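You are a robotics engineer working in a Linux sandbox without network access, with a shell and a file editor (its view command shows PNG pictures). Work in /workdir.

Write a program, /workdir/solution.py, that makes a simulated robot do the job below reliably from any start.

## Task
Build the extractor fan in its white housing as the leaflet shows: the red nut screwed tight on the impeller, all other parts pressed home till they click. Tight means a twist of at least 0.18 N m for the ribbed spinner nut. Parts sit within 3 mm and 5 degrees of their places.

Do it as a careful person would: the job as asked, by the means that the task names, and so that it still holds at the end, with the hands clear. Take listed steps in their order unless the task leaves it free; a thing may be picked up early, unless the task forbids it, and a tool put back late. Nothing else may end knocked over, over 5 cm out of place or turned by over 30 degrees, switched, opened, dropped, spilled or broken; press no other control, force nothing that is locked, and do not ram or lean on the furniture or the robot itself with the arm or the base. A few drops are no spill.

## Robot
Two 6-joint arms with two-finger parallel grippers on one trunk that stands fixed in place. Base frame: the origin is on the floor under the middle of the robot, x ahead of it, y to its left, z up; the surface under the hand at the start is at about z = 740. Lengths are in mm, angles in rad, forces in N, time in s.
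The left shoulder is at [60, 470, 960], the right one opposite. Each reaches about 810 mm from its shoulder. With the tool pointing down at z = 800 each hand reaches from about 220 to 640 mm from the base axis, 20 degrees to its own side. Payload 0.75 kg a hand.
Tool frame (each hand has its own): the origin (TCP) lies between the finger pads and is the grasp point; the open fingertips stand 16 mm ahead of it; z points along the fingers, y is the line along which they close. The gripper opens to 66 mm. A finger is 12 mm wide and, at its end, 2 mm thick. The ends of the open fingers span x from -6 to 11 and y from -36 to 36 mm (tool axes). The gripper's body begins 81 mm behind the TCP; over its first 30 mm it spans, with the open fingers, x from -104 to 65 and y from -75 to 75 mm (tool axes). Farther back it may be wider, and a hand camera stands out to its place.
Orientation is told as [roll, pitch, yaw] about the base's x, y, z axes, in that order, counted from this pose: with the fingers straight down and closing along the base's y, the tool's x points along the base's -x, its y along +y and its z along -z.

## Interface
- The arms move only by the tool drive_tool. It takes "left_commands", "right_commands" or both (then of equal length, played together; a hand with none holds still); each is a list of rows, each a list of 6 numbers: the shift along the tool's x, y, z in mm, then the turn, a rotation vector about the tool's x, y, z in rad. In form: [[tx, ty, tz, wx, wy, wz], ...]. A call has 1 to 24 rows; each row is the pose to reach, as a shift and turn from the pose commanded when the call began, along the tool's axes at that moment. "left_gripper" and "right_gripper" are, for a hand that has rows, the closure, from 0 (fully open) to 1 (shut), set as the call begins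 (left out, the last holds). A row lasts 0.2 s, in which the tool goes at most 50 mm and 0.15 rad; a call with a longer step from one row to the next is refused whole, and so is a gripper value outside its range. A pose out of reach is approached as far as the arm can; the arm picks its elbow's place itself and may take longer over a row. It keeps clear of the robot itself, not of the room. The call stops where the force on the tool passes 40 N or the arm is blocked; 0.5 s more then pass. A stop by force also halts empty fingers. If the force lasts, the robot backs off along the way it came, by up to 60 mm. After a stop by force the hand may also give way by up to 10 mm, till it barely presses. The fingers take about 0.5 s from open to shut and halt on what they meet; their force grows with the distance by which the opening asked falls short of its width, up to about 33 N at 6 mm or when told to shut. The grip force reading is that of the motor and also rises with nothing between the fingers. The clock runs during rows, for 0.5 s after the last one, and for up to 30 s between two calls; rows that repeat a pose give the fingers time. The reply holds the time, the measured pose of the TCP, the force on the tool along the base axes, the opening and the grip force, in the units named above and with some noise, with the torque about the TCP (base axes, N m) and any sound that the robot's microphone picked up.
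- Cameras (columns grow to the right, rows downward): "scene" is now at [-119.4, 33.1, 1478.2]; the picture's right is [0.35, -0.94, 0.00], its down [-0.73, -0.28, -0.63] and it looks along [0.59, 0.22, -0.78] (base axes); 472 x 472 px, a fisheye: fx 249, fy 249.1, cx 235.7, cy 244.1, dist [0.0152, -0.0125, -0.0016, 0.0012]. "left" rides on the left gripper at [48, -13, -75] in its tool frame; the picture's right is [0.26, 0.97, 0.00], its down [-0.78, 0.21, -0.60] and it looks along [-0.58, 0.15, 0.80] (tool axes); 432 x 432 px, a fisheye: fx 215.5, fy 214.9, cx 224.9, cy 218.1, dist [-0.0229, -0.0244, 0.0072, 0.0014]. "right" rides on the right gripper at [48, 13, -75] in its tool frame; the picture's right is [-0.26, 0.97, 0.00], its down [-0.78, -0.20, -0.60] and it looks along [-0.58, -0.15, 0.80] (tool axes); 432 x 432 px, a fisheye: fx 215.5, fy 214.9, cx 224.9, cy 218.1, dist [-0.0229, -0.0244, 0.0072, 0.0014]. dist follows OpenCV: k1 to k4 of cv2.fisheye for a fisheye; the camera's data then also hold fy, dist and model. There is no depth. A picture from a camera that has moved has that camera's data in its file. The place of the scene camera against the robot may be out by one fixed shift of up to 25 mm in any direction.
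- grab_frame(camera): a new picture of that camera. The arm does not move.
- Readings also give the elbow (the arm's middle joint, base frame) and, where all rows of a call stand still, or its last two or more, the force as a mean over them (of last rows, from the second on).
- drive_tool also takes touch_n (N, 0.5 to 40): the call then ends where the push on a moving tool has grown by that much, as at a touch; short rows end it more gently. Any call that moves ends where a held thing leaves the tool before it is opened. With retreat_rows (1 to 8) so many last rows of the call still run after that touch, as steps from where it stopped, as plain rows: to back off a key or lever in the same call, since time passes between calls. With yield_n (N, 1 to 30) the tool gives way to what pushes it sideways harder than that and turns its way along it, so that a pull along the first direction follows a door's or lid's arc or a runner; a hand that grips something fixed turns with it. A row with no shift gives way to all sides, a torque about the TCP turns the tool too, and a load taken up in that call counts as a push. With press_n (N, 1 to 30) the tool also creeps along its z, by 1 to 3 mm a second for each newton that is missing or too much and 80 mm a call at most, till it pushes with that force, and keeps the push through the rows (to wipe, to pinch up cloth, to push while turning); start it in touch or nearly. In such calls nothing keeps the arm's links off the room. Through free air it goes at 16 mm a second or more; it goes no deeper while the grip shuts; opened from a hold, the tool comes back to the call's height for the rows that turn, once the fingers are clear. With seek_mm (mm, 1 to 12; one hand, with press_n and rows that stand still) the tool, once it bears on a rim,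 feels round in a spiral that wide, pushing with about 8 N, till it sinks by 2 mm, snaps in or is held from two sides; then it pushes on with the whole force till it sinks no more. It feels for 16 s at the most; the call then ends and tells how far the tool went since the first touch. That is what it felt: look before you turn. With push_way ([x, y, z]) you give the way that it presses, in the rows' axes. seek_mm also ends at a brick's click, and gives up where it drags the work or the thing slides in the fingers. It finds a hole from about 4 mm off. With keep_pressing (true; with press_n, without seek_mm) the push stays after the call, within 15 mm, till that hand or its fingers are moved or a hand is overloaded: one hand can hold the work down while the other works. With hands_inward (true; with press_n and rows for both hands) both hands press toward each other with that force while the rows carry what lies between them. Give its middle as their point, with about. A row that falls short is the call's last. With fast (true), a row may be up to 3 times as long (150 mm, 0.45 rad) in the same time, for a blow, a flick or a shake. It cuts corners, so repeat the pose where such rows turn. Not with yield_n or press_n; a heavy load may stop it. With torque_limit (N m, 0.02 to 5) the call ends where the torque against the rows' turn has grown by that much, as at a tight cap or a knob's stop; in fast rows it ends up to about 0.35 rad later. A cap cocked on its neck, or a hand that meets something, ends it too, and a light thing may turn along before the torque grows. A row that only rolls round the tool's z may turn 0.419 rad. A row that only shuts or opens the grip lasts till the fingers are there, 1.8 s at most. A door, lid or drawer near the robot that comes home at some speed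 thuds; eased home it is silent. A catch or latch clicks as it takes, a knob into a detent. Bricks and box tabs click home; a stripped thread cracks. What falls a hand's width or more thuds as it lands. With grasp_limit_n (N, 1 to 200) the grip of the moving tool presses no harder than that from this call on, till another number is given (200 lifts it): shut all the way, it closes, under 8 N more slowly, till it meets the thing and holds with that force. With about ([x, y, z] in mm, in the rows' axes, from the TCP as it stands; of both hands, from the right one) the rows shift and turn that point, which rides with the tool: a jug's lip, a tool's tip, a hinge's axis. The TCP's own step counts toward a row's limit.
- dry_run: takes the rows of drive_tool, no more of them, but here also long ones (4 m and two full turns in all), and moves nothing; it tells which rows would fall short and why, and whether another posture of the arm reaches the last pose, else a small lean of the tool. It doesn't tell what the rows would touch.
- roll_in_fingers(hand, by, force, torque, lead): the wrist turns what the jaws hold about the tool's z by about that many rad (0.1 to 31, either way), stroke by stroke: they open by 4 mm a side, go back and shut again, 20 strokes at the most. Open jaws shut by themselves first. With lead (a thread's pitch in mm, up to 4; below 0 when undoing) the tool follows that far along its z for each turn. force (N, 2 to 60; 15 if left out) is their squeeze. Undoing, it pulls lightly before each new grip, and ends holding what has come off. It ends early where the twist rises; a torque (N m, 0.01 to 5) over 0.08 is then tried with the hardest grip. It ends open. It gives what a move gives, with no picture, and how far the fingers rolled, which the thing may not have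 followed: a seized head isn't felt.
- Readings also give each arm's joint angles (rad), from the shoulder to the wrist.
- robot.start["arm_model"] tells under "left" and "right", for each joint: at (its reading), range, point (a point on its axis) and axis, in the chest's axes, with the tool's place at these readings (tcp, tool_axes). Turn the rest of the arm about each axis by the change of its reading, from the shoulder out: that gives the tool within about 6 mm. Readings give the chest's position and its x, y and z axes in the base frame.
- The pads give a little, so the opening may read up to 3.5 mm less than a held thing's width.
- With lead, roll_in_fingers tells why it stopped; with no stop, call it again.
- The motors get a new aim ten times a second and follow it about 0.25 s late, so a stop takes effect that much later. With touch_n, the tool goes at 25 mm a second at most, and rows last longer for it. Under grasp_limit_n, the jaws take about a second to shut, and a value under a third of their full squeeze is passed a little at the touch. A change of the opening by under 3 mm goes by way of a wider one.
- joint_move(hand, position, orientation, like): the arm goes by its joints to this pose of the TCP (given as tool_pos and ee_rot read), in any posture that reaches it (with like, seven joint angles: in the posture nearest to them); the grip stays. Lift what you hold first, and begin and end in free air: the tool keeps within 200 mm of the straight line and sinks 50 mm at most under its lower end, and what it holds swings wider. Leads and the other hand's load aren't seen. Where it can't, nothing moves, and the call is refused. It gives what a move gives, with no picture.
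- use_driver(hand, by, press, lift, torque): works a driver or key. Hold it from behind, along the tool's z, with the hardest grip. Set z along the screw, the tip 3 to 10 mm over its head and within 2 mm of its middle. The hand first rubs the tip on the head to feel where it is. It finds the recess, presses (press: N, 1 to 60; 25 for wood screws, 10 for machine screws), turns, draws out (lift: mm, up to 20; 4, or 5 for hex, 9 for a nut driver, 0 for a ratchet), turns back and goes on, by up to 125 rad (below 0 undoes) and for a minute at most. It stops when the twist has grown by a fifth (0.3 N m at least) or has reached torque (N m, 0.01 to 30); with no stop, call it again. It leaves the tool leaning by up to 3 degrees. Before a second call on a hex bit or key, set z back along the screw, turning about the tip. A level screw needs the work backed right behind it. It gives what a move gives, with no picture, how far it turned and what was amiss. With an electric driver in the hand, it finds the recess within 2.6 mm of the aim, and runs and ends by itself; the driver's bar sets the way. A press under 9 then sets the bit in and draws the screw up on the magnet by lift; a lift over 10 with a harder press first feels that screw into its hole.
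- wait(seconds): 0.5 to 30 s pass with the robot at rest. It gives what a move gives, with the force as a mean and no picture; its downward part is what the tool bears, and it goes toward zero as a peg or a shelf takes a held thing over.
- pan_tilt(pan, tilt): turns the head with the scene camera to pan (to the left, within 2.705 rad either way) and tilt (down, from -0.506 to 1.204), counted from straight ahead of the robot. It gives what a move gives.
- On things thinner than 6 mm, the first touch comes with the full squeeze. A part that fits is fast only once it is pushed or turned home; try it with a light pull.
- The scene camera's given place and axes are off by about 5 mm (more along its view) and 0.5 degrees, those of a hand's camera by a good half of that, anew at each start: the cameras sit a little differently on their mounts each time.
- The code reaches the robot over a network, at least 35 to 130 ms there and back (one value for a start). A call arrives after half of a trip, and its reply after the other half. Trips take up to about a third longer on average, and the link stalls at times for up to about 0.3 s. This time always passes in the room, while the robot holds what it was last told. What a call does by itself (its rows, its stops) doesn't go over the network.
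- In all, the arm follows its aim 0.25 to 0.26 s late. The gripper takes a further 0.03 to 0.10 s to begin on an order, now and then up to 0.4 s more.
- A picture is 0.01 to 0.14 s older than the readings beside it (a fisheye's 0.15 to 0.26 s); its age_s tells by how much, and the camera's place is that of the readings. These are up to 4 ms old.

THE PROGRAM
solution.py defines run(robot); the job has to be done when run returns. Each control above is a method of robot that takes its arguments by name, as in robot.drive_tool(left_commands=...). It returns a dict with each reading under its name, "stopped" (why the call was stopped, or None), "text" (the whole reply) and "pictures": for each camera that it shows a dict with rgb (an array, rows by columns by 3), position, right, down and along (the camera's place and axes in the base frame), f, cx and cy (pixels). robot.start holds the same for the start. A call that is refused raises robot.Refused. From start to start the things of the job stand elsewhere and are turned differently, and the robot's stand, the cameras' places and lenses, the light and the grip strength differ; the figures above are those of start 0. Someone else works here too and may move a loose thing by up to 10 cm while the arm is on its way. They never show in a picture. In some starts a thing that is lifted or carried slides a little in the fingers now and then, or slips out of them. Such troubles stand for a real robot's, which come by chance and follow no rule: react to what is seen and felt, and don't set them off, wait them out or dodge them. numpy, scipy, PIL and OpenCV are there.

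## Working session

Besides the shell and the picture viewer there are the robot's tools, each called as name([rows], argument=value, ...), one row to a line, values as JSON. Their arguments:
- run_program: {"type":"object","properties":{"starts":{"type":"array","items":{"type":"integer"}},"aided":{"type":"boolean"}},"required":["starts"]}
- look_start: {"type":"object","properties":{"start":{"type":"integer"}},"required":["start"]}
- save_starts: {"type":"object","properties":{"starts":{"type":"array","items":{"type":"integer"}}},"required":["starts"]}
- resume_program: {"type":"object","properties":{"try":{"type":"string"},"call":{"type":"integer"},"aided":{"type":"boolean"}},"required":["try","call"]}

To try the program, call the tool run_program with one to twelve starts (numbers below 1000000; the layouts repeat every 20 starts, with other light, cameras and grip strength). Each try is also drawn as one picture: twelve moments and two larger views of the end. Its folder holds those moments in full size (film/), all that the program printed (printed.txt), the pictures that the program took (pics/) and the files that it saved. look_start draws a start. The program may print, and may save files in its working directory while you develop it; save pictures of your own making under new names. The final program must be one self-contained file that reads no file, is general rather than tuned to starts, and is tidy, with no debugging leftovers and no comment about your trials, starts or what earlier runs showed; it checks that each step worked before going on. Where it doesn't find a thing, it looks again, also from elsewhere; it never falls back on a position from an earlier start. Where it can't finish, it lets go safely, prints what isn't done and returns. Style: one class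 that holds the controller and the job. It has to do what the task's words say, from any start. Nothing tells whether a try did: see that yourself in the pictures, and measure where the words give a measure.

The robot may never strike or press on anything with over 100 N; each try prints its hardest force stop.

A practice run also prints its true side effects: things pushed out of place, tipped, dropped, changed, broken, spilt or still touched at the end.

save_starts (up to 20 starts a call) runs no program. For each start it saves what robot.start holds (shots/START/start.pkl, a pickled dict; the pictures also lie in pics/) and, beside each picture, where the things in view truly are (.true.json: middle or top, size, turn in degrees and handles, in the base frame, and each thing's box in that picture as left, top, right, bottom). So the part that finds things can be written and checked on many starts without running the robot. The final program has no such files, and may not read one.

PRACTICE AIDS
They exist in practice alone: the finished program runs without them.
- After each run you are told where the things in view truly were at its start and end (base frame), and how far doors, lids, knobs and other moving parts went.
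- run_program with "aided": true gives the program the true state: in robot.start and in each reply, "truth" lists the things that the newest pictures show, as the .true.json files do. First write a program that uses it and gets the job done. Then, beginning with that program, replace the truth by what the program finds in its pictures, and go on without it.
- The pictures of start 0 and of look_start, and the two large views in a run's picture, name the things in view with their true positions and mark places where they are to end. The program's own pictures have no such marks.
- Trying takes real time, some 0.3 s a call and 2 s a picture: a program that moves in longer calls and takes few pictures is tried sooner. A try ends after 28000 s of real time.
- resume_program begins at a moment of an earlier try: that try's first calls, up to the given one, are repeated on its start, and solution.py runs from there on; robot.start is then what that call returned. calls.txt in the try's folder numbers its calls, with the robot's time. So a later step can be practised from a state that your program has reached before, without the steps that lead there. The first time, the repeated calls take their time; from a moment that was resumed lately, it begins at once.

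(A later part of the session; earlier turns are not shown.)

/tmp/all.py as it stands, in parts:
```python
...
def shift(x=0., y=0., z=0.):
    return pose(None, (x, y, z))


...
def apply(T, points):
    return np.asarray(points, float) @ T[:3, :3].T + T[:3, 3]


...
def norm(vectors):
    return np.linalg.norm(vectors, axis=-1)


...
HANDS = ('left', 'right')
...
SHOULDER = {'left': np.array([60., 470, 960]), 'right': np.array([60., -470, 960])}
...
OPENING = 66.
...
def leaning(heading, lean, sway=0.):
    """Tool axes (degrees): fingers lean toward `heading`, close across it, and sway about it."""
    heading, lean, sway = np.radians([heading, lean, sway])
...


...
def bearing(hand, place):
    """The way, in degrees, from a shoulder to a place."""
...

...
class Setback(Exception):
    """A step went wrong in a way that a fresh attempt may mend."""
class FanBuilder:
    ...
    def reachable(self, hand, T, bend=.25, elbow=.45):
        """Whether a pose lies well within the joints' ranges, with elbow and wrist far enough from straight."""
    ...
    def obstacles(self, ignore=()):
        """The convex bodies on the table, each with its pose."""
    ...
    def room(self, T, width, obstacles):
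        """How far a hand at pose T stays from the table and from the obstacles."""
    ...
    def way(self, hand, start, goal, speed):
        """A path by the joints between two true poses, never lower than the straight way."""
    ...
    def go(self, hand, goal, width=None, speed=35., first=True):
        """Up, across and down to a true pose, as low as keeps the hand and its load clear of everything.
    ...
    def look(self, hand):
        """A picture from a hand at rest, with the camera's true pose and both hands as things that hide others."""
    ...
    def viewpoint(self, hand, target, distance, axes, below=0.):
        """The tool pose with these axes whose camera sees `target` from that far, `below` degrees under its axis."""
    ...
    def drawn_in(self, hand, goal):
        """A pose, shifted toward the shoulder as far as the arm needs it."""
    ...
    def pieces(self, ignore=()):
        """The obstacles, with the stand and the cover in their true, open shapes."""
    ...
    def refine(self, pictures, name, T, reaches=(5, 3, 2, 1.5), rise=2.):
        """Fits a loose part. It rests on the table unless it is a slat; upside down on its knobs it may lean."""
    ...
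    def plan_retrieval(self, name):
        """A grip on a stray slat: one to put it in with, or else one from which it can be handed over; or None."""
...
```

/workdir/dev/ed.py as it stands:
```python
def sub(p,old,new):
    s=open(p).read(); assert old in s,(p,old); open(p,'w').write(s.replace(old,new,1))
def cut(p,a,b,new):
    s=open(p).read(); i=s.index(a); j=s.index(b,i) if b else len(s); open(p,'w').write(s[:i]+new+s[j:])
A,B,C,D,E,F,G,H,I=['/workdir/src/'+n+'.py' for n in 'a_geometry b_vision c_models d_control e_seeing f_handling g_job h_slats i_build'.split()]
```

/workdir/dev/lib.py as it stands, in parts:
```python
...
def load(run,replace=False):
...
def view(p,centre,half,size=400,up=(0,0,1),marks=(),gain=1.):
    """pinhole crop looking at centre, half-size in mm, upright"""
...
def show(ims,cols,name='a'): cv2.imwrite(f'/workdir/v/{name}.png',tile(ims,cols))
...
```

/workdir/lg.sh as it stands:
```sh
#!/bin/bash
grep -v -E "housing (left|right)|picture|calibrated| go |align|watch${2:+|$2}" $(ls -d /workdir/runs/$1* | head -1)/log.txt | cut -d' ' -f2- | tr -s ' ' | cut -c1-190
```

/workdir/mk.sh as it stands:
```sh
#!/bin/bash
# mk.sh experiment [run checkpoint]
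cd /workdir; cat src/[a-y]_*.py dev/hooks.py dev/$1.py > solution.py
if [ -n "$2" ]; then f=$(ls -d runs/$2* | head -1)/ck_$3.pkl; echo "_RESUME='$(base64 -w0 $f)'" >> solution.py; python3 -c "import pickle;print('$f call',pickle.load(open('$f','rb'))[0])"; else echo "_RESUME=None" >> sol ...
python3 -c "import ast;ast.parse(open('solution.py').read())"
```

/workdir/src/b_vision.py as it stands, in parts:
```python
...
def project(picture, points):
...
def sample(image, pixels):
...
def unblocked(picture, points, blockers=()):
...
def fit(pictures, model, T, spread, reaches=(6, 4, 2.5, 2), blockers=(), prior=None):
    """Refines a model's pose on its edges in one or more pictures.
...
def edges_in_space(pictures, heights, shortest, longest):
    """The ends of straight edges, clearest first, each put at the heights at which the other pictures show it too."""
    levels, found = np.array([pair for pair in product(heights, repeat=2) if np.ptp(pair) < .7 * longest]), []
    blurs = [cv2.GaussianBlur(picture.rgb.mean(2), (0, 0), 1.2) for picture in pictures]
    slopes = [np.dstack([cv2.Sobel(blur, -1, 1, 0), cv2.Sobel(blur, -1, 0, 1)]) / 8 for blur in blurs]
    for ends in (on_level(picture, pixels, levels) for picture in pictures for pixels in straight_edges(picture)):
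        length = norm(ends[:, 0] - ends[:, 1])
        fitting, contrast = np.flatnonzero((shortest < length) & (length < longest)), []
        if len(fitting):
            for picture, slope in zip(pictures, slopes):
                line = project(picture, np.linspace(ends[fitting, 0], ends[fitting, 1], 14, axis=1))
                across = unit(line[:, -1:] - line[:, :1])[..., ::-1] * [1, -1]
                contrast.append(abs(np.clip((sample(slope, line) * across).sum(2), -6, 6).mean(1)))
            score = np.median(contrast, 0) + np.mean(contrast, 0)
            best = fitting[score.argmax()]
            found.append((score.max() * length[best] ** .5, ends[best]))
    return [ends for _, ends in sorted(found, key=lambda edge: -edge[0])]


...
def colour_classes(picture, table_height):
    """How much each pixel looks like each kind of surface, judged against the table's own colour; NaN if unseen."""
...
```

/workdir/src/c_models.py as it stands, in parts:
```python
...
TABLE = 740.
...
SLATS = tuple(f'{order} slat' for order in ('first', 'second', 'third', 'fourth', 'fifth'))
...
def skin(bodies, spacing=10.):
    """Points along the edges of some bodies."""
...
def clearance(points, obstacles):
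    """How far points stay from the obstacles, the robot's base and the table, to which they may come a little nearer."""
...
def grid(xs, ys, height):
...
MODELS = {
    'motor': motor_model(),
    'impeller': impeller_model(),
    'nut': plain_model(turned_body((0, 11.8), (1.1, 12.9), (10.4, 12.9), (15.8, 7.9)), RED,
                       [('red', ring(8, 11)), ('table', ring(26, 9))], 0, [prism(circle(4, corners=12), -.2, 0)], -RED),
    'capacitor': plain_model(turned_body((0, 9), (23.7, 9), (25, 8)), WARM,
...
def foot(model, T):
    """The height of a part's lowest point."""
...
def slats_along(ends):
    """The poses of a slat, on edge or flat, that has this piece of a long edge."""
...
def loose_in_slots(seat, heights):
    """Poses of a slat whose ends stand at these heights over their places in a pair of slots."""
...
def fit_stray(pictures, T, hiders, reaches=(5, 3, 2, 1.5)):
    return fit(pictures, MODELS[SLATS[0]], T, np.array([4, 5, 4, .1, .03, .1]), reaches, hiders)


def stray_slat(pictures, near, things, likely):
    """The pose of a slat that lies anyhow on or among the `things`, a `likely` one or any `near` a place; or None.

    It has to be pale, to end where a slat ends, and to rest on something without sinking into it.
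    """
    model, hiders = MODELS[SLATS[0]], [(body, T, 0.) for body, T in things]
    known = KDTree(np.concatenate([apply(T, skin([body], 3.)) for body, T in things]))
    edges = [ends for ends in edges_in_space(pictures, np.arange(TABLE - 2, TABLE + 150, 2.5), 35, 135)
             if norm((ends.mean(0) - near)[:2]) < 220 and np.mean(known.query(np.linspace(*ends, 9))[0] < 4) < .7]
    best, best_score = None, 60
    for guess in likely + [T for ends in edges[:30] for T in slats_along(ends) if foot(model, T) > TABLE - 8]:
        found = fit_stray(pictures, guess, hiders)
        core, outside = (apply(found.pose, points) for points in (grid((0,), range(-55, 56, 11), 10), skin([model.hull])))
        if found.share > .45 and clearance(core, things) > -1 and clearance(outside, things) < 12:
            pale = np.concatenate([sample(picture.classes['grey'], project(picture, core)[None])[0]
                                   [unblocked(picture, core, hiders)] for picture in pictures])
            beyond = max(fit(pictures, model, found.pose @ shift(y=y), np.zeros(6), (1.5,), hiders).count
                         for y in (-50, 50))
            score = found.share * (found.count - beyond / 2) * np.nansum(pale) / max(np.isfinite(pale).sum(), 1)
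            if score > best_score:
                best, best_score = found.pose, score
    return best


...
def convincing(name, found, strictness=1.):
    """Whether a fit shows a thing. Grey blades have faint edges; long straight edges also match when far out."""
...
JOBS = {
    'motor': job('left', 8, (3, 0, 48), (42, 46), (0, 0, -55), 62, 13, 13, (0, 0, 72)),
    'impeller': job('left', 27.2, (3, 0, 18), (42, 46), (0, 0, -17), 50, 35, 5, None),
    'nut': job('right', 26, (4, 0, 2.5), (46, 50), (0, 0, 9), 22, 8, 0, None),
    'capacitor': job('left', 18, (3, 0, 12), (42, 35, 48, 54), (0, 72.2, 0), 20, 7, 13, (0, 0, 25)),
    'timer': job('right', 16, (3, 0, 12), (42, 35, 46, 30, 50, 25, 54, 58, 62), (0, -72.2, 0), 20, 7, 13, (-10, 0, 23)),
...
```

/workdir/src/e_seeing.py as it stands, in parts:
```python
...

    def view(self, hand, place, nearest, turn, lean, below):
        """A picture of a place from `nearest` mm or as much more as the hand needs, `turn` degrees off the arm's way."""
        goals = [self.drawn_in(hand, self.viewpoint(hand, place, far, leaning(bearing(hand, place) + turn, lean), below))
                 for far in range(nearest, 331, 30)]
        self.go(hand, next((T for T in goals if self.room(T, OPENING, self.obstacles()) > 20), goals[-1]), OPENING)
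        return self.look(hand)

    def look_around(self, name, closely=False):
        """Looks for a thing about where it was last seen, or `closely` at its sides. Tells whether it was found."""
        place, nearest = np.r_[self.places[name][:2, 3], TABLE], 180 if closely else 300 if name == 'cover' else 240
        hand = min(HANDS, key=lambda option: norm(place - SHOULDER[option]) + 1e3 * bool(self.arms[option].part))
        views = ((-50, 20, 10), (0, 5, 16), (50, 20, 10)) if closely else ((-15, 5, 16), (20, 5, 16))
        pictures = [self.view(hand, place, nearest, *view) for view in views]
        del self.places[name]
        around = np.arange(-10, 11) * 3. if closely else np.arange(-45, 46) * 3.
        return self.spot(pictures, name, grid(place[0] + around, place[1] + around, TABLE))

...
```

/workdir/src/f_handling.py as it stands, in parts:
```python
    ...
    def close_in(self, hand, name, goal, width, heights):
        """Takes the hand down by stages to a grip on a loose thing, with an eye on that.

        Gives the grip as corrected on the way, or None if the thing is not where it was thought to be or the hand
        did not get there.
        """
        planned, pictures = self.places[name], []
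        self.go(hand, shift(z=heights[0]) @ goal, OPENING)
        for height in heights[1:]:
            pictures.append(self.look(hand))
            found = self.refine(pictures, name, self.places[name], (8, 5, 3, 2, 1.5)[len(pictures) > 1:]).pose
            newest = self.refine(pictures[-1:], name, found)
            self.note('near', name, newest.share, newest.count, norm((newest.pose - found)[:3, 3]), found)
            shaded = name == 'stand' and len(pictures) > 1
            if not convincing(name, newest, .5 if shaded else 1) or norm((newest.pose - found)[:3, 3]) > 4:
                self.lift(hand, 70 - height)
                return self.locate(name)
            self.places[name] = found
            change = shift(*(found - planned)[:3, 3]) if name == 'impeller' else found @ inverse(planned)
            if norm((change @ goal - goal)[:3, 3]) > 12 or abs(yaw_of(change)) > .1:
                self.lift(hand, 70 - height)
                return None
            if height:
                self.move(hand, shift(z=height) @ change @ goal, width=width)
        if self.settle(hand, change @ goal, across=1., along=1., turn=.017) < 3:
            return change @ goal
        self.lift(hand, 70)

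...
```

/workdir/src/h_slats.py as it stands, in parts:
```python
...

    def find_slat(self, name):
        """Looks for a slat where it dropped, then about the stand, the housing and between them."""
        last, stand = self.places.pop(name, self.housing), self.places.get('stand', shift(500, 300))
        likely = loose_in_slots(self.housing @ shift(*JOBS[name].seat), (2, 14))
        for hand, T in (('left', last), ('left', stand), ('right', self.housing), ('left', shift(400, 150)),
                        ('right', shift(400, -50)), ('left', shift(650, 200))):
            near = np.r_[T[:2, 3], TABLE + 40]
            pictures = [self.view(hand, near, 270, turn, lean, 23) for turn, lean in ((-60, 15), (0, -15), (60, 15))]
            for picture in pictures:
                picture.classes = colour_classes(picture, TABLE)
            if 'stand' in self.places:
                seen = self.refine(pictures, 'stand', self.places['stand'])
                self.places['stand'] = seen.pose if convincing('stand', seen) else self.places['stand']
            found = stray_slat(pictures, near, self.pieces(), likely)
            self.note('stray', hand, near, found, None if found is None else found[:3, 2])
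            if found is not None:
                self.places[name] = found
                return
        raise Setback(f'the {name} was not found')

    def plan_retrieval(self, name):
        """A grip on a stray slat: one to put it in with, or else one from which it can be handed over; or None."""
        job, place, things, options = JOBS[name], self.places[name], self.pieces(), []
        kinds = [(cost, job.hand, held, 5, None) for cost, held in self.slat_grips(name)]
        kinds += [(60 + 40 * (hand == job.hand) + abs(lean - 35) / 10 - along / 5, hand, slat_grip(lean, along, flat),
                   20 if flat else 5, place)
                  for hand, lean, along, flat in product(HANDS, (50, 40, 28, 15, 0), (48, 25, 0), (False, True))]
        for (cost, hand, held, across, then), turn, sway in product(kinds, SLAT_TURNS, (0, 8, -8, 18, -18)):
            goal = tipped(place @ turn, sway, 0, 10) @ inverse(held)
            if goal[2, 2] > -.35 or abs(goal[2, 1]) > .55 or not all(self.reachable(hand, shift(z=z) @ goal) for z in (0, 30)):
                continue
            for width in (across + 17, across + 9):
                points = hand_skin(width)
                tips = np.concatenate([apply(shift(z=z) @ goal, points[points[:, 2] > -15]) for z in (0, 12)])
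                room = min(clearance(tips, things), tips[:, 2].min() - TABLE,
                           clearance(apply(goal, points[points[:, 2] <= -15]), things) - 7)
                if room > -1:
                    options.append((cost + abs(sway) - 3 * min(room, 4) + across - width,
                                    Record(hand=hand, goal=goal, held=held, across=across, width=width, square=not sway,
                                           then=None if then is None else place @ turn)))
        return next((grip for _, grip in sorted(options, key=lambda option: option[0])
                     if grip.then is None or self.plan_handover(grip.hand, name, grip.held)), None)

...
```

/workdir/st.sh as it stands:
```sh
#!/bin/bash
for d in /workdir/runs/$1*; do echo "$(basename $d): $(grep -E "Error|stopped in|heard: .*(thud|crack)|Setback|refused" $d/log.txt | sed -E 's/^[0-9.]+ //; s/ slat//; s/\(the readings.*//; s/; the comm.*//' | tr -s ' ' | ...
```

```bash
cd /workdir; for s in 115 117; do echo == $s; ./lg.sh 075_start$s "settled|lower|sweep|near|measure|heard|checkpoint (.*in|drop)|dipped" | sed -n '/checkpoint cover$/,$p' | cut -c1-150 | if [ $s = 115 ]; then tail -32; else head -100; fi; done
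```

```text
== 115
c853 stray left [650. 200. 780.] None None
c853 Setback the fifth slat was not found
c863 stray left [585.89 -5.03 780. ] None None
c872 stray left [495.88 328.48 780. ] None None
c881 stray right [585.89 -5.03 780. ] None None
 c882 !! BUMP right [ 0.3 -0.5 4. ]
c892 stray left [400. 150. 780.] None None
c902 stray right [400. -50. 780.] None None
c911 stray left [650. 200. 780.] T[ 684.3 103.5 742.3 0.3 -1.5 -132.2] [-0.01 0.02 1. ]
c911 retrieval ('left', 5, 22, True, True, 'T[644.5 139.7 769.1 48.3 125.6 -21.4]')
c929 stray left [686.62 103.59 780. ] None None
c938 stray left [495.41 328.52 780. ] None None
c947 stray right [585.89 -5.03 780. ] None None
 c948 !! BUMP right [ 0. -0.6 4. ]
c958 stray left [400. 150. 780.] None None
c968 stray right [400. -50. 780.] None None
c977 stray left [650. 200. 780.] T[ 684.6 103.8 742.5 1.4 -1.1 -132. ] [-0.02 0.01 1. ]
c977 retrieval ('left', 5, 22, True, True, 'T[644.5 139.6 769.3 48.5 125.2 -20.4]')
c995 stray left [687.89 103.08 780. ] None None
c1004 stray left [495.68 328.7 780. ] None None
c1013 stray right [585.89 -5.03 780. ] None None
 c1014 !! BUMP right [0.7 0.3 6.2]
c1024 stray left [400. 150. 780.] None None
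c1034 stray right [400. -50. 780.] None None
c1043 stray left [650. 200. 780.] T[ 686.2 102.7 742.3 2.2 -0.8 -132.1] [-0.03 -0. 1. ]
c1043 retrieval ('left', 5, 22, True, True, 'T[645.8 138.2 769. 48.8 125. -19.6]')
c1057 gripped fifth slat 4.00 [-16.84 -0. 57.69 -99.66 -99.66 42.31] True
 truth slat 541 0 863 y-91 t2
 truth slat 542 0 847 y-90 t0
c1082 ends [3.41 3.65] [-0.69 -0.1 1.81] 56.53
c1089 ends [1.91 2.24]
c1114 RESULT fifth slat 7
== 117
c210 checkpoint cover
 truth cover 580 0 827 y-90 t0
c223 gripped first slat 3.80 [ -4.17 -0. 63.46 -88.88 -88.88 53.41] True
c230 DROP first slat 0.86 T[625.6 37.5 884.1 1.2 -3.7 1.4] 0.00
 truth impeller 579 1 801 y-83 t1; slat 606 15 825 y-95 t95
c240 stray left [625.55 37.48 780. ] None None
c249 stray left [497.65 394.81 780. ] None None
c258 stray right [581.35 6.31 780. ] None None
 c259 !! BUMP right [ 0.4 -0.9 4. ]
c269 stray left [400. 150. 780.] None None
c279 stray right [400. -50. 780.] None None
c288 stray left [650. 200. 780.] T[583.2 101.7 852.7 -4.4 5. 90.7] [0.01 0.1 0.99]
c288 retrieval ('left', 5, 22, True, True, 'T[525.4 103.7 879.2 -4.4 118.3 -5.7]')
c302 stray left [583.2 101.71 780. ] None None
c311 stray left [496.09 393.59 780. ] None None
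c320 stray right [581.35 6.31 780. ] None None
c331 stray left [400. 150. 780.] None None
c341 stray right [400. -50. 780.] None None
c350 stray left [650. 200. 780.] None None
c350 Setback the first slat was not found
c364 gripped first slat 3.80 [ -4.17 -0. 63.46 -88.88 -88.88 53.41] True
 truth impeller 580 1 802 y-84 t3; slat 499 386 760 y-78 t0; slat 526 391 760 y-78 t0; slat 554 397 760 y-78 t0; slat 605 14 823 y-97 t90; slat 618 -3
 truth slat 618 -3 873 y-90 t6
 truth impeller 580 1 802 y-88 t3; slat 607 12 823 y-101 t87; slat 615 -4 865 y-90 t3
c399 ends [19.67 18.01] [-2.07 -4.71 19.76] 33.93
 truth impeller 580 1 802 y-90 t3; slat 606 12 823 y-102 t87; slat 616 1 869 y-90 t2
 truth impeller 580 1 802 y-95 t3; slat 606 10 822 y-103 t86; slat 613 -4 864 y-90 t3
c424 ends [19.06 17.26] [-3.71 -4.41 19.19] 35.18
 truth slat 606 10 823 y-104 t87; slat 618 1 872 y-90 t3
 truth slat 617 1 872 y-90 t3
 truth impeller 580 1 801 y-98 t3; slat 607 9 822 y-106 t84; slat 615 -4 864 y-90 t2
c449 ends [19.02 17. ] [-2.41 -4.93 18.74] 33.79
 truth impeller 580 1 801 y-98 t2; slat 606 9 823 y-106 t85; slat 618 1 868 y-90 t2
 truth impeller 580 1 802 y-99 t3; slat 610 -7 855 y-91 t5; slat 610 8 821 y-111 t99
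c481 ends [ 4.32 12.03] [-7.27 -7.84 4.72] 36.40
 truth impeller 580 1 802 y-97 t3; slat 611 -7 856 y-90 t5; slat 611 8 821 y-112 t98
c487 ends [ 5.84 13.96] [-6.34 -7.3 5.1 ] 35.88
 truth slat 618 1 877 y-90 t5
 truth slat 618 1 878 y-90 t5
 truth impeller 580 1 802 y-91 t3; slat 612 6 823 y-117 t118; slat 617 1 850 y-90 t5
c520 ends [4.76 5.22] [ 0.72 -0.71 5.86] 36.60
 truth impeller 580 2 801 y-91 t1; slat 612 5 823 y-118 t119; slat 618 0 848 y-90 t1
c527 ends [4.34 2.17]
 truth impeller 580 2 801 y-94 t2; slat 612 4 824 y-120 t123; slat 617 0 846 y-90 t0
c594 RESULT first slat 3
c607 gripped second slat 3.80 [ -4.17 -0. 63.46 -88.88 -88.88 53.41] True
c614 DROP second slat 0.74 T[617.7 147.7 882.1 3. 0.1 4.1] 0.00
 truth slat 525 391 760 y-78 t0; slat 553 397 760 y-78 t0; slat 621 125 801 y-85 t65; slat stand 498 385 748 y-78 t0
c624 stray left [617.72 147.66 780. ] None None
c633 stray left [495.95 394.24 780. ] None None
c642 stray right [581.35 6.31 780. ] None None
 c643 !! BUMP right [ 0.6 -0.8 4.6]
c653 stray left [400. 150. 780.] None None
c663 stray right [400. -50. 780.] None None
c672 stray left [650. 200. 780.] None None
c672 Setback the second slat was not found
c685 gripped second slat 3.80 [ -4.17 -0. 63.46 -88.88 -88.88 53.41] True
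 truth slat 551 396 760 y-78 t0; slat 598 -2 868 y-90 t0; slat stand 496 385 748 y-78 t0
 truth impeller 580 2 801 y-95 t2; slat 599 0 846 y-89 t0
c715 ends [0.05 0.95] [ 0.72 -0.48 1.38] 44.72
 truth impeller 580 2 801 y-95 t1; slat 618 0 846 y-90 t0; slat 622 126 801 y-83 t64
c722 ends [0.87 1.26]
c761 RESULT second slat 4
 truth slat 599 0 846 y-90 t0
c773 gripped third slat 3.80 [ -4.17 -0. 63.46 -88.88 -88.88 53.41] True
c778 DROP third slat 0.10 T[548.1 405.1 834.9 0.3 0.4 12.8] 0.00
 truth slat 556 396 764 y-85 t4
c788 stray left [548.09 405.08 780. ] T[553.7 403.3 756.5 2.7 -1.8 6.1] [-0.03 -0.05 1. ]
c788 retrieval ('left', 5, 22, True, True, 'T[546.8 459.6 785.2 86. 93.7 -46.9]')
c801 gripped third slat 3.80 [ -4.17 -0. 63.46 -88.88 -88.88 53.41] True
 truth slat 578 -4 872 y-90 t1
 truth impeller 580 2 801 y-96 t1; slat 580 0 848 y-90 t1
c834 ends [2.49 2.15] [ 0.34 -0.17 2.47] 53.49
 truth slat 580 0 847 y-90 t0
c841 ends [2.21 2.93]
c856 RESULT third slat 5
 truth slat 580 0 846 y-90 t0
c866 stray left [581.35 6.31 780. ] None None
c875 stray left [492.88 390.04 780. ] None None
c884 stray right [581.35 6.31 780. ] None None
 c885 !! BUMP right [ 0.5 -0.8 4.3]
c895 stray left [400. 150. 780.] None None
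c905 stray right [400. -50. 780.] None None
c914 stray left [650. 200. 780.] None None
c925 stray left [581.35 6.31 780. ] None None
c934 stray left [491.4 392.54 780. ] None None
c943 stray right [581.35 6.31 780. ] None None
c954 stray left [400. 150. 780.] None None
c964 stray right [400. -50. 780.] None None
c973 stray left [650. 200. 780.] None None
c973 Setback the fourth slat was not found
c983 stray left [581.35 6.31 780. ] None None
c992 stray left [491.4 391.92 780. ] None None
c1001 stray right [581.35 6.31 780. ] None None
 c1002 !! BUMP right [ 0.9 -0.5 5.9]
c1012 stray left [400. 150. 780.] None None
c1022 stray right [400. -50. 780.] None None
c1031 stray left [650. 200. 780.] None None
c1031 Setback the fourth slat was not found
c1041 stray left [581.35 6.31 780. ] None None
```

```bash
cd /workdir; ./lg.sh 075_start115 "settled|lower|sweep|measure|heard|dipped" | sed -n '/DROP fifth/,$p' | cut -c1-150 | grep -E "DROP|truth|near" | head -14; grep -E "picture|stray" runs/075_start115/log.txt | awk '/stray/{printf "%s:%s ", $2, last} /picture/{last=$4}'; echo;  grep -E "picture|stray" runs/075_start117/log.txt | awk '/stray/{printf "%s:%s ", $2, last} /picture/{last=$4}'
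```

```text
c795 DROP fifth slat 0.72 T[584.8 123.1 885.2 1.5 0.4 5.5] 0.00
 truth slat 676 110 750 y-42 t0; slat stand 489 332 748 y-72 t0
c915 near fifth slat 0.43 62 1.42 T[ 686.6 103.6 741.9 4. -4.6 -132.1]
c918 near fifth slat 0.76 79 4.76 T[ 685.4 104.5 742.5 3.7 -2.1 -131.9]
c981 near fifth slat 0.49 71 2.57 T[ 687.9 103.1 742.1 5.7 -3.8 -132.3]
c984 near fifth slat 0.83 86 5.75 T[ 687.3 103.6 743. 6. -2.5 -132.1]
c1047 near fifth slat 0.48 70 3.10 T[ 687.6 102.7 742.2 5.5 -4.1 -132.1]
c1050 near fifth slat 0.79 81 3.42 T[ 683.8 105.4 745.6 5.3 -1.8 -132. ]
c1053 near fifth slat 0.69 59 1.68 T[ 682.8 105.7 746.1 4.6 -2.1 -132.1]
 truth slat 541 0 863 y-91 t2
 truth slat 542 0 847 y-90 t0
c284:58 c298:62 c307:65 c316:68 c327:71 c337:74 c346:77 c492:95 c584:109 c713:123 c805:137 c814:140 c823:143 c834:146 c844:149 c853:152 c863:155 c872:158 c881:161 c892:164 c902:167 c911:170 c929:175 c938:178 c947:181 c958:184 c968:187 c977:190 c995:195 c1004:198 c1013:201 c1024:204 c1034:207 c1043:210 
c240:46 c249:49 c258:52 c269:55 c279:58 c288:61 c302:65 c311:68 c320:71 c331:74 c341:77 c350:80 c624:108 c633:111 c642:114 c653:117 c663:120 c672:123 c788:137 c866:148 c875:151 c884:154 c895:157 c905:160 c914:163 c925:166 c934:169 c943:172 c954:175 c964:178 c973:181 c983:184 c992:187 c1001:190 c1012:193 c1022:196 c1031:199 c1041:202 c1050:205 c1059:208 c1070:211 c1080:214 c1089:217 c1099:220 c1108:223 c1117:226 c1128:229 c1138:232 c1147:235 
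```

```bash
cd /workdir; cat > dev/t86.py <<'EOF'
exec(open('/workdir/dev/lib.py').read())
ims=[]
for run,idx,c in (('075_start115',(135,136,137,150,151,152),(676,110,750)),('075_start117',(44,45,46,50,51,52),(606,15,825)),('075_start117',(106,107,108,121,122,123),(621,125,801))):
    P,d=load(run)
    for i in idx: ims.append(view(P[i],c,110,250))
show(ims,6)
EOF
python3 dev/t86.py
```

```text
(no output)
```

View /workdir/v/a.png

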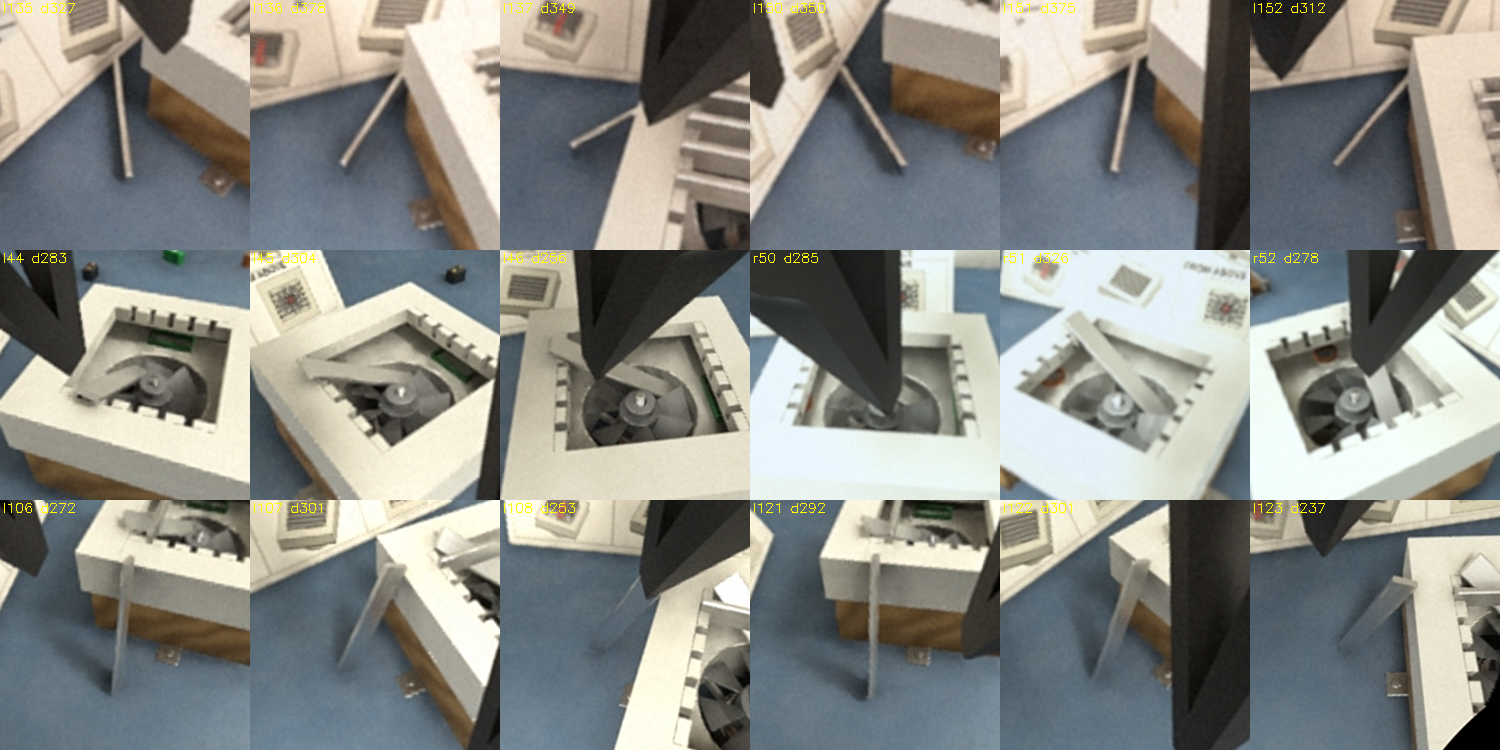

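```bash
cd /workdir; cat > dev/t87.py <<'EOF'
exec(open('/workdir/dev/lib.py').read())
import time
def dbg(pictures,near,things,c):
    model, hiders = MODELS[SLATS[0]], [(body, T, 0.) for body, T in things]
    known = KDTree(np.concatenate([apply(T, skin([body], 3.)) for body, T in things]))
    edges = [ends for ends in edges_in_space(pictures, np.arange(TABLE - 2, TABLE + 150, 2.5), 35, 135)
             if norm((ends.mean(0) - near)[:2]) < 220 and np.mean(known.query(np.linspace(*ends, 9))[0] < 4) < .7]
    print('  edges',len(edges),[(k,int(norm(e.mean(0)-c))) for k,e in enumerate(edges) if norm(e.mean(0)-c)<40])
    R=[]
    for guess in [T for ends in edges[:30] for T in slats_along(ends) if foot(model, T) > TABLE - 8]:
        found = fit_stray(pictures, guess, hiders)
        core, outside = (apply(found.pose, points) for points in (grid((0,), range(-55, 56, 11), 10), skin([model.hull])))
        if found.share > .3:
            pale = np.concatenate([sample(picture.classes['grey'], project(picture, core)[None])[0][unblocked(picture, core, hiders)] for picture in pictures])
            beyond = max(fit(pictures, model, found.pose @ shift(y=y), np.zeros(6), (1.5,), hiders).count for y in (-50, 50))
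            pl=np.nansum(pale) / max(np.isfinite(pale).sum(), 1)
            R.append((found.share * (found.count - beyond / 2)*pl,found.share,found.count,beyond,pl,clearance(core, things),clearance(outside, things),norm(apply(found.pose,[0,0,10])-c)))
    f=lambda r:'%3.0f %.2f/%d b%d p%.2f in%.0f gap%.0f e%.0f'%r
    R.sort(reverse=True); print('  true ',' | '.join(f(r) for r in [r for r in R if r[-1]<15][:2])); print('  false',' | '.join(f(r) for r in [r for r in R if r[-1]>=15 and r[5]>-1 and r[6]<12][:2]))
for run,sets,c in (('075_start115',((135,136,137),(150,151,152),(135,136,137,141,142,143)),(676,110,750)),('075_start117',((44,45,46),(50,51,52),(44,45,46,50,51,52)),(606,15,825)),('075_start117',((106,107,108),(121,122,123)),(621,125,801))):
    P,d=load(run); b=d['b']
    for idx in sets:
        pics=[P[i] for i in idx]; b.places=dict(pics[0].places); t=time.time()
        for p in pics: p.classes=colour_classes(p,TABLE)
        print(run,idx); dbg(pics,np.array(c),b.pieces(),np.array(c)); print('  %.0fs'%(time.time()-t))
EOF
python3 dev/t87.py
```

```text
075_start115 (135, 136, 137)
  edges 152 [(4, 12), (11, 13), (13, 21), (45, 28), (60, 19), (69, 24), (99, 30)]
  true   52 0.71/139 b111 p0.89 in15 gap5 e12 |  44 0.68/132 b117 p0.88 in15 gap5 e13
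  false  41 0.47/137 b93 p0.96 in4 gap-1 e168 |  40 0.58/128 b120 p1.00 in5 gap2 e192
  20s
075_start115 (150, 151, 152)
  edges 132 [(1, 14), (3, 11), (7, 20), (14, 11), (19, 18), (24, 17), (26, 21), (51, 20), (75, 37)]
  true   57 0.62/145 b105 p1.00 in12 gap7 e9 |  56 0.63/146 b112 p1.00 in15 gap6 e13
  false  33 0.50/131 b130 p1.00 in16 gap5 e111 |  33 0.50/116 b102 p1.00 in16 gap5 e66
  16s
075_start115 (135, 136, 137, 141, 142, 143)
  edges 241 [(76, 35), (111, 15), (121, 21)]
  true  
  false 121 0.65/267 b163 p1.00 in3 gap-1 e183 |  50 0.54/158 b130 p0.98 in2 gap-1 e187
  43s
075_start117 (44, 45, 46)
  edges 108 [(38, 36), (49, 24), (62, 34), (63, 29), (64, 22), (70, 28)]
  true    5 0.41/30 b38 p1.00 in-29 gap-32 e14
  false  59 0.52/175 b113 p0.96 in3 gap-0 e75 |  35 0.47/147 b137 p0.95 in2 gap-3 e74
  15s
075_start117 (50, 51, 52)
  edges 93 [(12, 31), (16, 29)]
  true  
  false  13 0.35/63 b52 p1.00 in11 gap6 e110 |  13 0.35/77 b48 p0.70 in16 gap9 e121
  15s
075_start117 (44, 45, 46, 50, 51, 52)
  edges 196 [(5, 36), (66, 27), (74, 8), (81, 21), (93, 36), (97, 34), (103, 33), (160, 34)]
  true  
  false  20 0.30/109 b86 p1.00 in8 gap-4 e30 |  17 0.34/106 b111 p1.00 in1 gap-2 e121
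  34s
075_start117 (106, 107, 108)
  edges 145 [(28, 19), (29, 38), (66, 37), (90, 26), (103, 22), (104, 21)]
  true  
  false  27 0.43/107 b90 p1.00 in24 gap12 e200 |  23 0.50/90 b86 p1.00 in0 gap-5 e130
  18s
075_start117 (121, 122, 123)
  edges 129 [(17, 16), (20, 18), (26, 28), (43, 29), (51, 5), (58, 16), (68, 30), (127, 35)]
  true   11 0.40/112 b97 p0.42 in6 gap-3 e8 |   6 0.31/85 b71 p0.40 in5 gap-3 e10
  false  37 0.49/128 b106 p1.00 in16 gap5 e201 |  29 0.44/114 b94 p1.00 in10 gap7 e209
  17s
```

```bash
cd /workdir/dev; cat > x.py <<'EOF'
from ed import *
sub(B,"levels, found = np.array([pair for pair in product(heights, repeat=2) if np.ptp(pair) < .7 * longest]), []","levels, found = np.array(list(product(heights, repeat=2))), []")
sub(C,'''def stray_slat(pictures, near, things, likely):
    """The pose of a slat that lies anyhow on or among the `things`, a `likely` one or any `near` a place; or None.

    It has to be pale, to end where a slat ends, and to rest on something without sinking into it.
    """''','''def stray_slat(pictures, near, within, things, likely):
    """The score and pose of the best fit of a slat among the `things`: a `likely` one or any `within` reach of a place.

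    It has to be pale, to end where a slat ends, and to rest on something without sinking into it.
    """''')
sub(C,"if norm((ends.mean(0) - near)[:2]) < 220 and","if norm((ends.mean(0) - near)[:2]) < within and")
sub(C,"    best, best_score = None, 60\n","    fits = [(0, None)]\n")
sub(C,'''            score = found.share * (found.count - beyond / 2) * np.nansum(pale) / max(np.isfinite(pale).sum(), 1)
            if score > best_score:
                best, best_score = found.pose, score
    return best
''','''            paleness = np.nansum(pale) / max(np.isfinite(pale).sum(), 1)
            fits.append((found.share * (found.count - beyond / 2) * paleness, found.pose))
    return max(fits, key=lambda option: option[0])
''')
sub(C,'''    return fit(pictures, MODELS[SLATS[0]], T, np.array([4, 5, 4, .1, .03, .1]), reaches, hiders)
''','''    """Fits a slat that lies anyhow; one that comes near the table is taken to touch it."""
    model = MODELS[SLATS[0]]
    gap = foot(model, T) - TABLE
    return fit(pictures, model, T, np.array([4, 5, 4, .1, .03, .1]), reaches, hiders, shift(z=-gap * (gap < 6)) @ T)
''')
cut(E,'    def view(','        del self.places[name]','''    def view(self, hand, place, nearest, turn, leans, below):
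        """A picture of a place from `nearest` mm or as much more as the hand needs, `turn` degrees off the arm's way."""
        goals = [self.viewpoint(hand, place, far, leaning(bearing(hand, place) + turn, lean), below)
                 for far in range(nearest, 331, 30) for lean in leans]
        goals = [T for T in goals if self.reachable(hand, T) and len(leans) > 1] + [self.drawn_in(hand, T) for T in goals]
        self.go(hand, next((T for T in goals if self.room(T, OPENING, self.obstacles()) > 20), goals[-1]), OPENING)
        return self.look(hand)

    def look_around(self, name, closely=False):
        """Looks for a thing about where it was last seen, or `closely` at its sides. Tells whether it was found."""
        place, nearest = np.r_[self.places[name][:2, 3], TABLE], 180 if closely else 300 if name == 'cover' else 240
        hand = min(HANDS, key=lambda option: norm(place - SHOULDER[option]) + 1e3 * bool(self.arms[option].part))
        views = ((-50, 20, 10), (0, 5, 16), (50, 20, 10)) if closely else ((-15, 5, 16), (20, 5, 16))
        pictures = [self.view(hand, place, nearest, turn, [lean], below) for turn, lean, below in views]
''')
sub(F,"norm((newest.pose - found)[:3, 3]) > 4:","norm((newest.pose - found)[:3, 3]) > 4 + 4 * (name in SLATS):")
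cut(H,'    def find_slat(','    def plan_retrieval(','''    def spot_slat(self, hand, near, distance, within, likely):
        """Looks at a place from three sides; gives the score and pose of what most seems to be a stray slat there."""
        pictures = [self.view(hand, near, distance, turn, range(lean, 55, 8), 30)
                    for turn, lean in ((-70, 26), (0, -6), (70, 26))]
        for picture in pictures:
            picture.classes = colour_classes(picture, TABLE)
        if 'stand' in self.places:
            seen = self.refine(pictures, 'stand', self.places['stand'])
            self.places['stand'] = seen.pose if convincing('stand', seen) else self.places['stand']
        score, found = stray_slat(pictures, near, within, self.pieces(), likely)
        self.note('stray', hand, near, score, found, None if found is None else found[:3, 2])
        return score, found

    def find_slat(self, name):
        """Looks for a slat where it dropped, then about the stand and the housing, and closely at what may be it."""
        last, stand = self.places.pop(name, self.housing), self.places.get('stand', shift(500, 300))
        likely = loose_in_slots(self.housing @ shift(*JOBS[name].seat), (2, 14))
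        for hand, T in (('left', last), ('left', stand), ('right', self.housing), ('left', shift(640, 170)),
                        ('left', shift(420, 130)), ('right', shift(520, -150))):
            score, found = self.spot_slat(hand, np.r_[T[:2, 3], TABLE + 40], 270, 180, likely)
            if score > 35:
                score, found = self.spot_slat(hand, apply(found, [0, 0, 10]), 200, 70, [found])
            if score > 65:
                self.places[name] = found
                return
        raise Setback(f'the {name} was not found')

''')
EOF
python3 x.py; cd ..; ./mk.sh e25 075_start117 drop0
```

```text
runs/075_start117/ck_drop0.pkl call 231
```

resume_program(try="075_start117", call=231, aided=true)

```text
start 117: the program ran to its end; ended at 2385 s after 882 calls; force stops 0; side effects: none; picture: runs/076_start117/film.png
truly, at the start (base frame, mm): fan impeller middle [642.0, 200.0, 753.0], turned -86.0 degrees; fan motor middle [475.0, 155.0, 776.0], turned -70.0 degrees; ribbed spinner nut middle [381.0, -398.0, 748.0], turned -59.0 degrees; timer module middle [644.0, -399.0, 752.0], turned -119.0 degrees; switch module middle [768.0, -288.0, 752.0], turned -94.0 degrees; fan cover middle [522.0, -216.0, 761.0], turned -82.0 degrees; grille slat middle [446.0, 374.0, 760.0], turned -78.0 degrees; grille slat middle [473.0, 380.0, 760.0], turned -78.0 degrees; grille slat middle [500.0, 386.0, 760.0], turned -78.0 degrees; grille slat middle [528.0, 392.0, 760.0], turned -78.0 degrees; grille slat middle [555.0, 397.0, 760.0], turned -78.0 degrees; slat stand middle [500.0, 386.0, 748.0], turned -78.0 degrees
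truly, at the end (base frame, mm): fan impeller middle [580.0, 2.0, 801.0], turned -84.0 degrees; fan motor middle [580.0, 0.0, 786.0], turned -54.0 degrees; ribbed spinner nut middle [381.0, -398.0, 748.0], turned -59.0 degrees; timer module middle [644.0, -399.0, 752.0], turned -119.0 degrees; switch module middle [768.0, -288.0, 752.0], turned -94.0 degrees; fan cover middle [580.0, 0.0, 827.0], turned -90.0 degrees; grille slat middle [617.0, 5.0, 825.0], turned -117.0 degrees; grille slat middle [618.0, 0.0, 846.0], turned -90.0 degrees; grille slat middle [603.0, 7.0, 834.0], turned -103.0 degrees; grille slat middle [664.0, 222.0, 742.0], turned 69.0 degrees; grille slat middle [599.0, 0.0, 846.0], turned -90.0 degrees; slat stand middle [497.0, 385.0, 748.0], turned -78.0 degrees
line 2000, in find_slat
    raise Setback(f'the {name} was not found')
<run_path>.Setback: the third slat was not found
```

```bash
cd /workdir; ./st.sh 076; ./lg.sh 076 "settled|lower|sweep|measure|heard|checkpoint (.*in|drop)|dipped" | cut -c1-150 | head -60
```

```text
076_start117: c299 Setback the first was not found;c427 Setback the first did not go into its slots;c733 Setback the third did not come along;c801 Setback the third was not found;c925 Setback the third was not found;c1113 Setback the third was not found;run:2204 experiment:2245 _try:2230 fit_part:2102 fit_slat:1960 fetch_slat:1872 retrieve_slat:2034 close_in:1402 locate:1243 find_slat:2000 Error Setback('the third was not found'); | c488 c676  | D: 
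 truth capacitor 509 -425 752 y-68 t0
c240 stray left [625.55 37.48 780. ] 13.23 T[794. 35. 806.1 80.2 -42.1 -22. ] [-0.67 -0.75 0. ]
c250 stray left [497.65 394.81 780. ] 64.60 T[548.8 404.3 761.9 -1. -1. 12.3] [-0.02 0.02 1. ]
c260 stray left [548.61 404.44 771.86] 6.03 T[495. 391.4 765.7 9. -90.5 12. ] [-0.97 -0.23 -0.01]
c269 stray right [581.35 6.31 780. ] 0 None None
c279 stray left [640. 170. 780.] 15.78 T[619.4 7.2 850.8 -1.1 -0.1 -1.4] [-0. 0.02 1. ]
c289 stray left [420. 130. 780.] 2.74 T[487.4 -69.8 812.9 -0.2 5.9 178.1] [-0. 0.07 1. ]
c299 stray right [ 520. -150. 780.] 0 None None
c299 Setback the first slat was not found
c303 near stand 0.74 446 0.06 T[497.4 394.5 740.8 -0. 0. 12.4]
c306 near stand 0.59 412 0.21 T[497.5 394.5 740.7 -0. 0. 12.3]
c309 near stand 0.62 275 0.47 T[497.4 394.7 740.8 -0. 0. 12.4]
c313 gripped first slat 3.80 [ -4.17 -0. 63.46 -88.88 -88.88 53.41] True
 truth impeller 580 1 802 y-85 t3; slat 527 392 760 y-78 t0; slat 554 397 760 y-78 t0; slat 605 14 824 y-96 t88; slat 617 -3 868 y-90 t5
 truth slat 616 -3 868 y-90 t5
 truth impeller 580 1 801 y-94 t1; slat 604 13 824 y-99 t86; slat 613 -5 864 y-90 t3
c347 ends [18.58 18.16] [-4.38 -5.17 18.54] 35.94
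 truth impeller 580 1 801 y-95 t0; slat 604 12 825 y-99 t86; slat 617 1 868 y-90 t3
 truth impeller 580 1 801 y-103 t2; slat 606 10 823 y-105 t83; slat 617 -4 865 y-90 t2
c372 ends [19.57 19.37] [-0.27 -4.62 19.26] 32.39
 truth impeller 580 1 801 y-103 t0; slat 606 10 824 y-106 t83; slat 616 1 870 y-90 t3
 truth impeller 580 1 801 y-104 t0; slat 606 9 824 y-108 t85; slat 612 -7 863 y-90 t2
c400 ends [17.12 16.79] [-4.91 -7.64 17.64] 33.97
 truth slat 606 9 824 y-108 t84; slat 619 2 868 y-89 t2
 truth impeller 580 1 801 y-105 t1; slat 609 7 823 y-113 t95; slat 615 -2 859 y-90 t4
c426 ends [12.27 15.28] [-1.92 -1.48 13.14] 37.41
 truth slat 614 -1 868 y-90 t4
 truth slat 614 -1 867 y-90 t4
 truth impeller 580 2 801 y-102 t0; slat 611 4 824 y-120 t122; slat 618 0 848 y-90 t4
c456 ends [3.08 3.49] [ 0.95 -0.5 3.34] 35.56
 truth slat 611 4 824 y-121 t122; slat 618 0 848 y-90 t0
c463 ends [2.34 2.25]
c488 RESULT first slat 3
 truth impeller 580 1 801 y-98 t3; slat 612 4 824 y-120 t124; slat 618 0 846 y-90 t0
c491 near stand 0.74 416 0.02 T[496.5 394.6 741. -0. 0. 12.5]
c494 near stand 0.55 355 0.37 T[496.6 394.5 740.8 -0. 0. 12.4]
c497 near stand 0.63 296 0.45 T[496.7 394.4 741.1 -0. 0. 12.5]
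c500 gripped second slat 3.80 [ -4.17 -0. 63.46 -88.88 -88.88 53.41] True
c507 DROP second slat 0.86 T[605.9 34.5 882.6 0.9 -0.2 1.3] 0.00
 truth impeller 580 1 801 y-97 t3; slat 526 391 760 y-78 t0; slat 553 397 760 y-78 t0; slat 598 6 833 y-104 t53; slat stand 499 385 748 y-78 t0
c517 stray left [605.92 34.55 780. ] 64.48 T[ 487.4 25.8 832.7 6.5 0.1 -179.1] [-0.07 -0. 1. ]
c527 stray left [486.71 25.84 842.67] 0 None None
c537 stray left [496.72 394.42 780. ] 64.26 T[547.3 402.7 761.9 -0.3 -1. 12.7] [-0.02 0. 1. ]
c547 stray left [547.16 402.71 771.93] 115.52 T[ 550.2 397.6 762.4 1.7 1.2 -167.1] [-0.02 -0.02 1. ]
c547 retrieval ('left', 5, 22, True, True, 'T[537. 452.6 789.8 80.6 99.9 -42.6]')
c551 near second slat 0.64 74 1.45 T[ 550.2 398.7 759. 1.9 -4.3 -168. ]
c554 near second slat 0.65 87 3.91 T[ 550.7 398.9 755.3 1.6 -7.3 -168.4]
c555 retrieval ('left', 5, 22, True, True, 'T[ 560.5 349.3 787.9 -114.8 93.5 42.3]')
c559 near second slat 0.54 65 0.90 T[ 553.2 398.3 754.1 -0.8 -4. -166.8]
c562 near second slat 0.71 62 1.79 T[ 552.5 401.5 751.1 -0.8 -0.1 -167. ]
c565 near second slat 0.78 72 1.31 T[ 552.6 401.4 751.3 0. -0.2 -167. ]
c574 retrieval ('left', 5, 22, True, True, 'T[539.6 457.9 777.2 77.1 97. -46.5]')
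c578 near second slat 0.82 65 0.99 T[ 550.3 404.8 750.7 -0.4 -1. -167.6]
c581 near second slat 0.82 67 0.76 T[ 550.4 405.5 751.1 0.9 -0.7 -167.7]
c584 near second slat 0.60 58 2.76 T[ 550.2 406. 751.4 0.8 -0.7 -167.6]
c587 gripped second slat 3.80 [ -4.17 -0. 63.46 -88.88 -88.88 53.41] True
 truth slat 525 391 760 y-78 t0; slat 598 -4 868 y-90 t0; slat stand 498 385 748 y-78 t0
 truth impeller 580 1 801 y-96 t2; slat 597 5 832 y-109 t45; slat 598 1 851 y-90 t1; slat 613 4 824 y-120 t124
c614 ends [4.47 4.72] [0.71 0.45 2.36] 42.58
 truth impeller 580 2 801 y-96 t2; slat 597 5 832 y-108 t46; slat 598 0 851 y-90 t4; slat 613 4 824 y-120 t125
```

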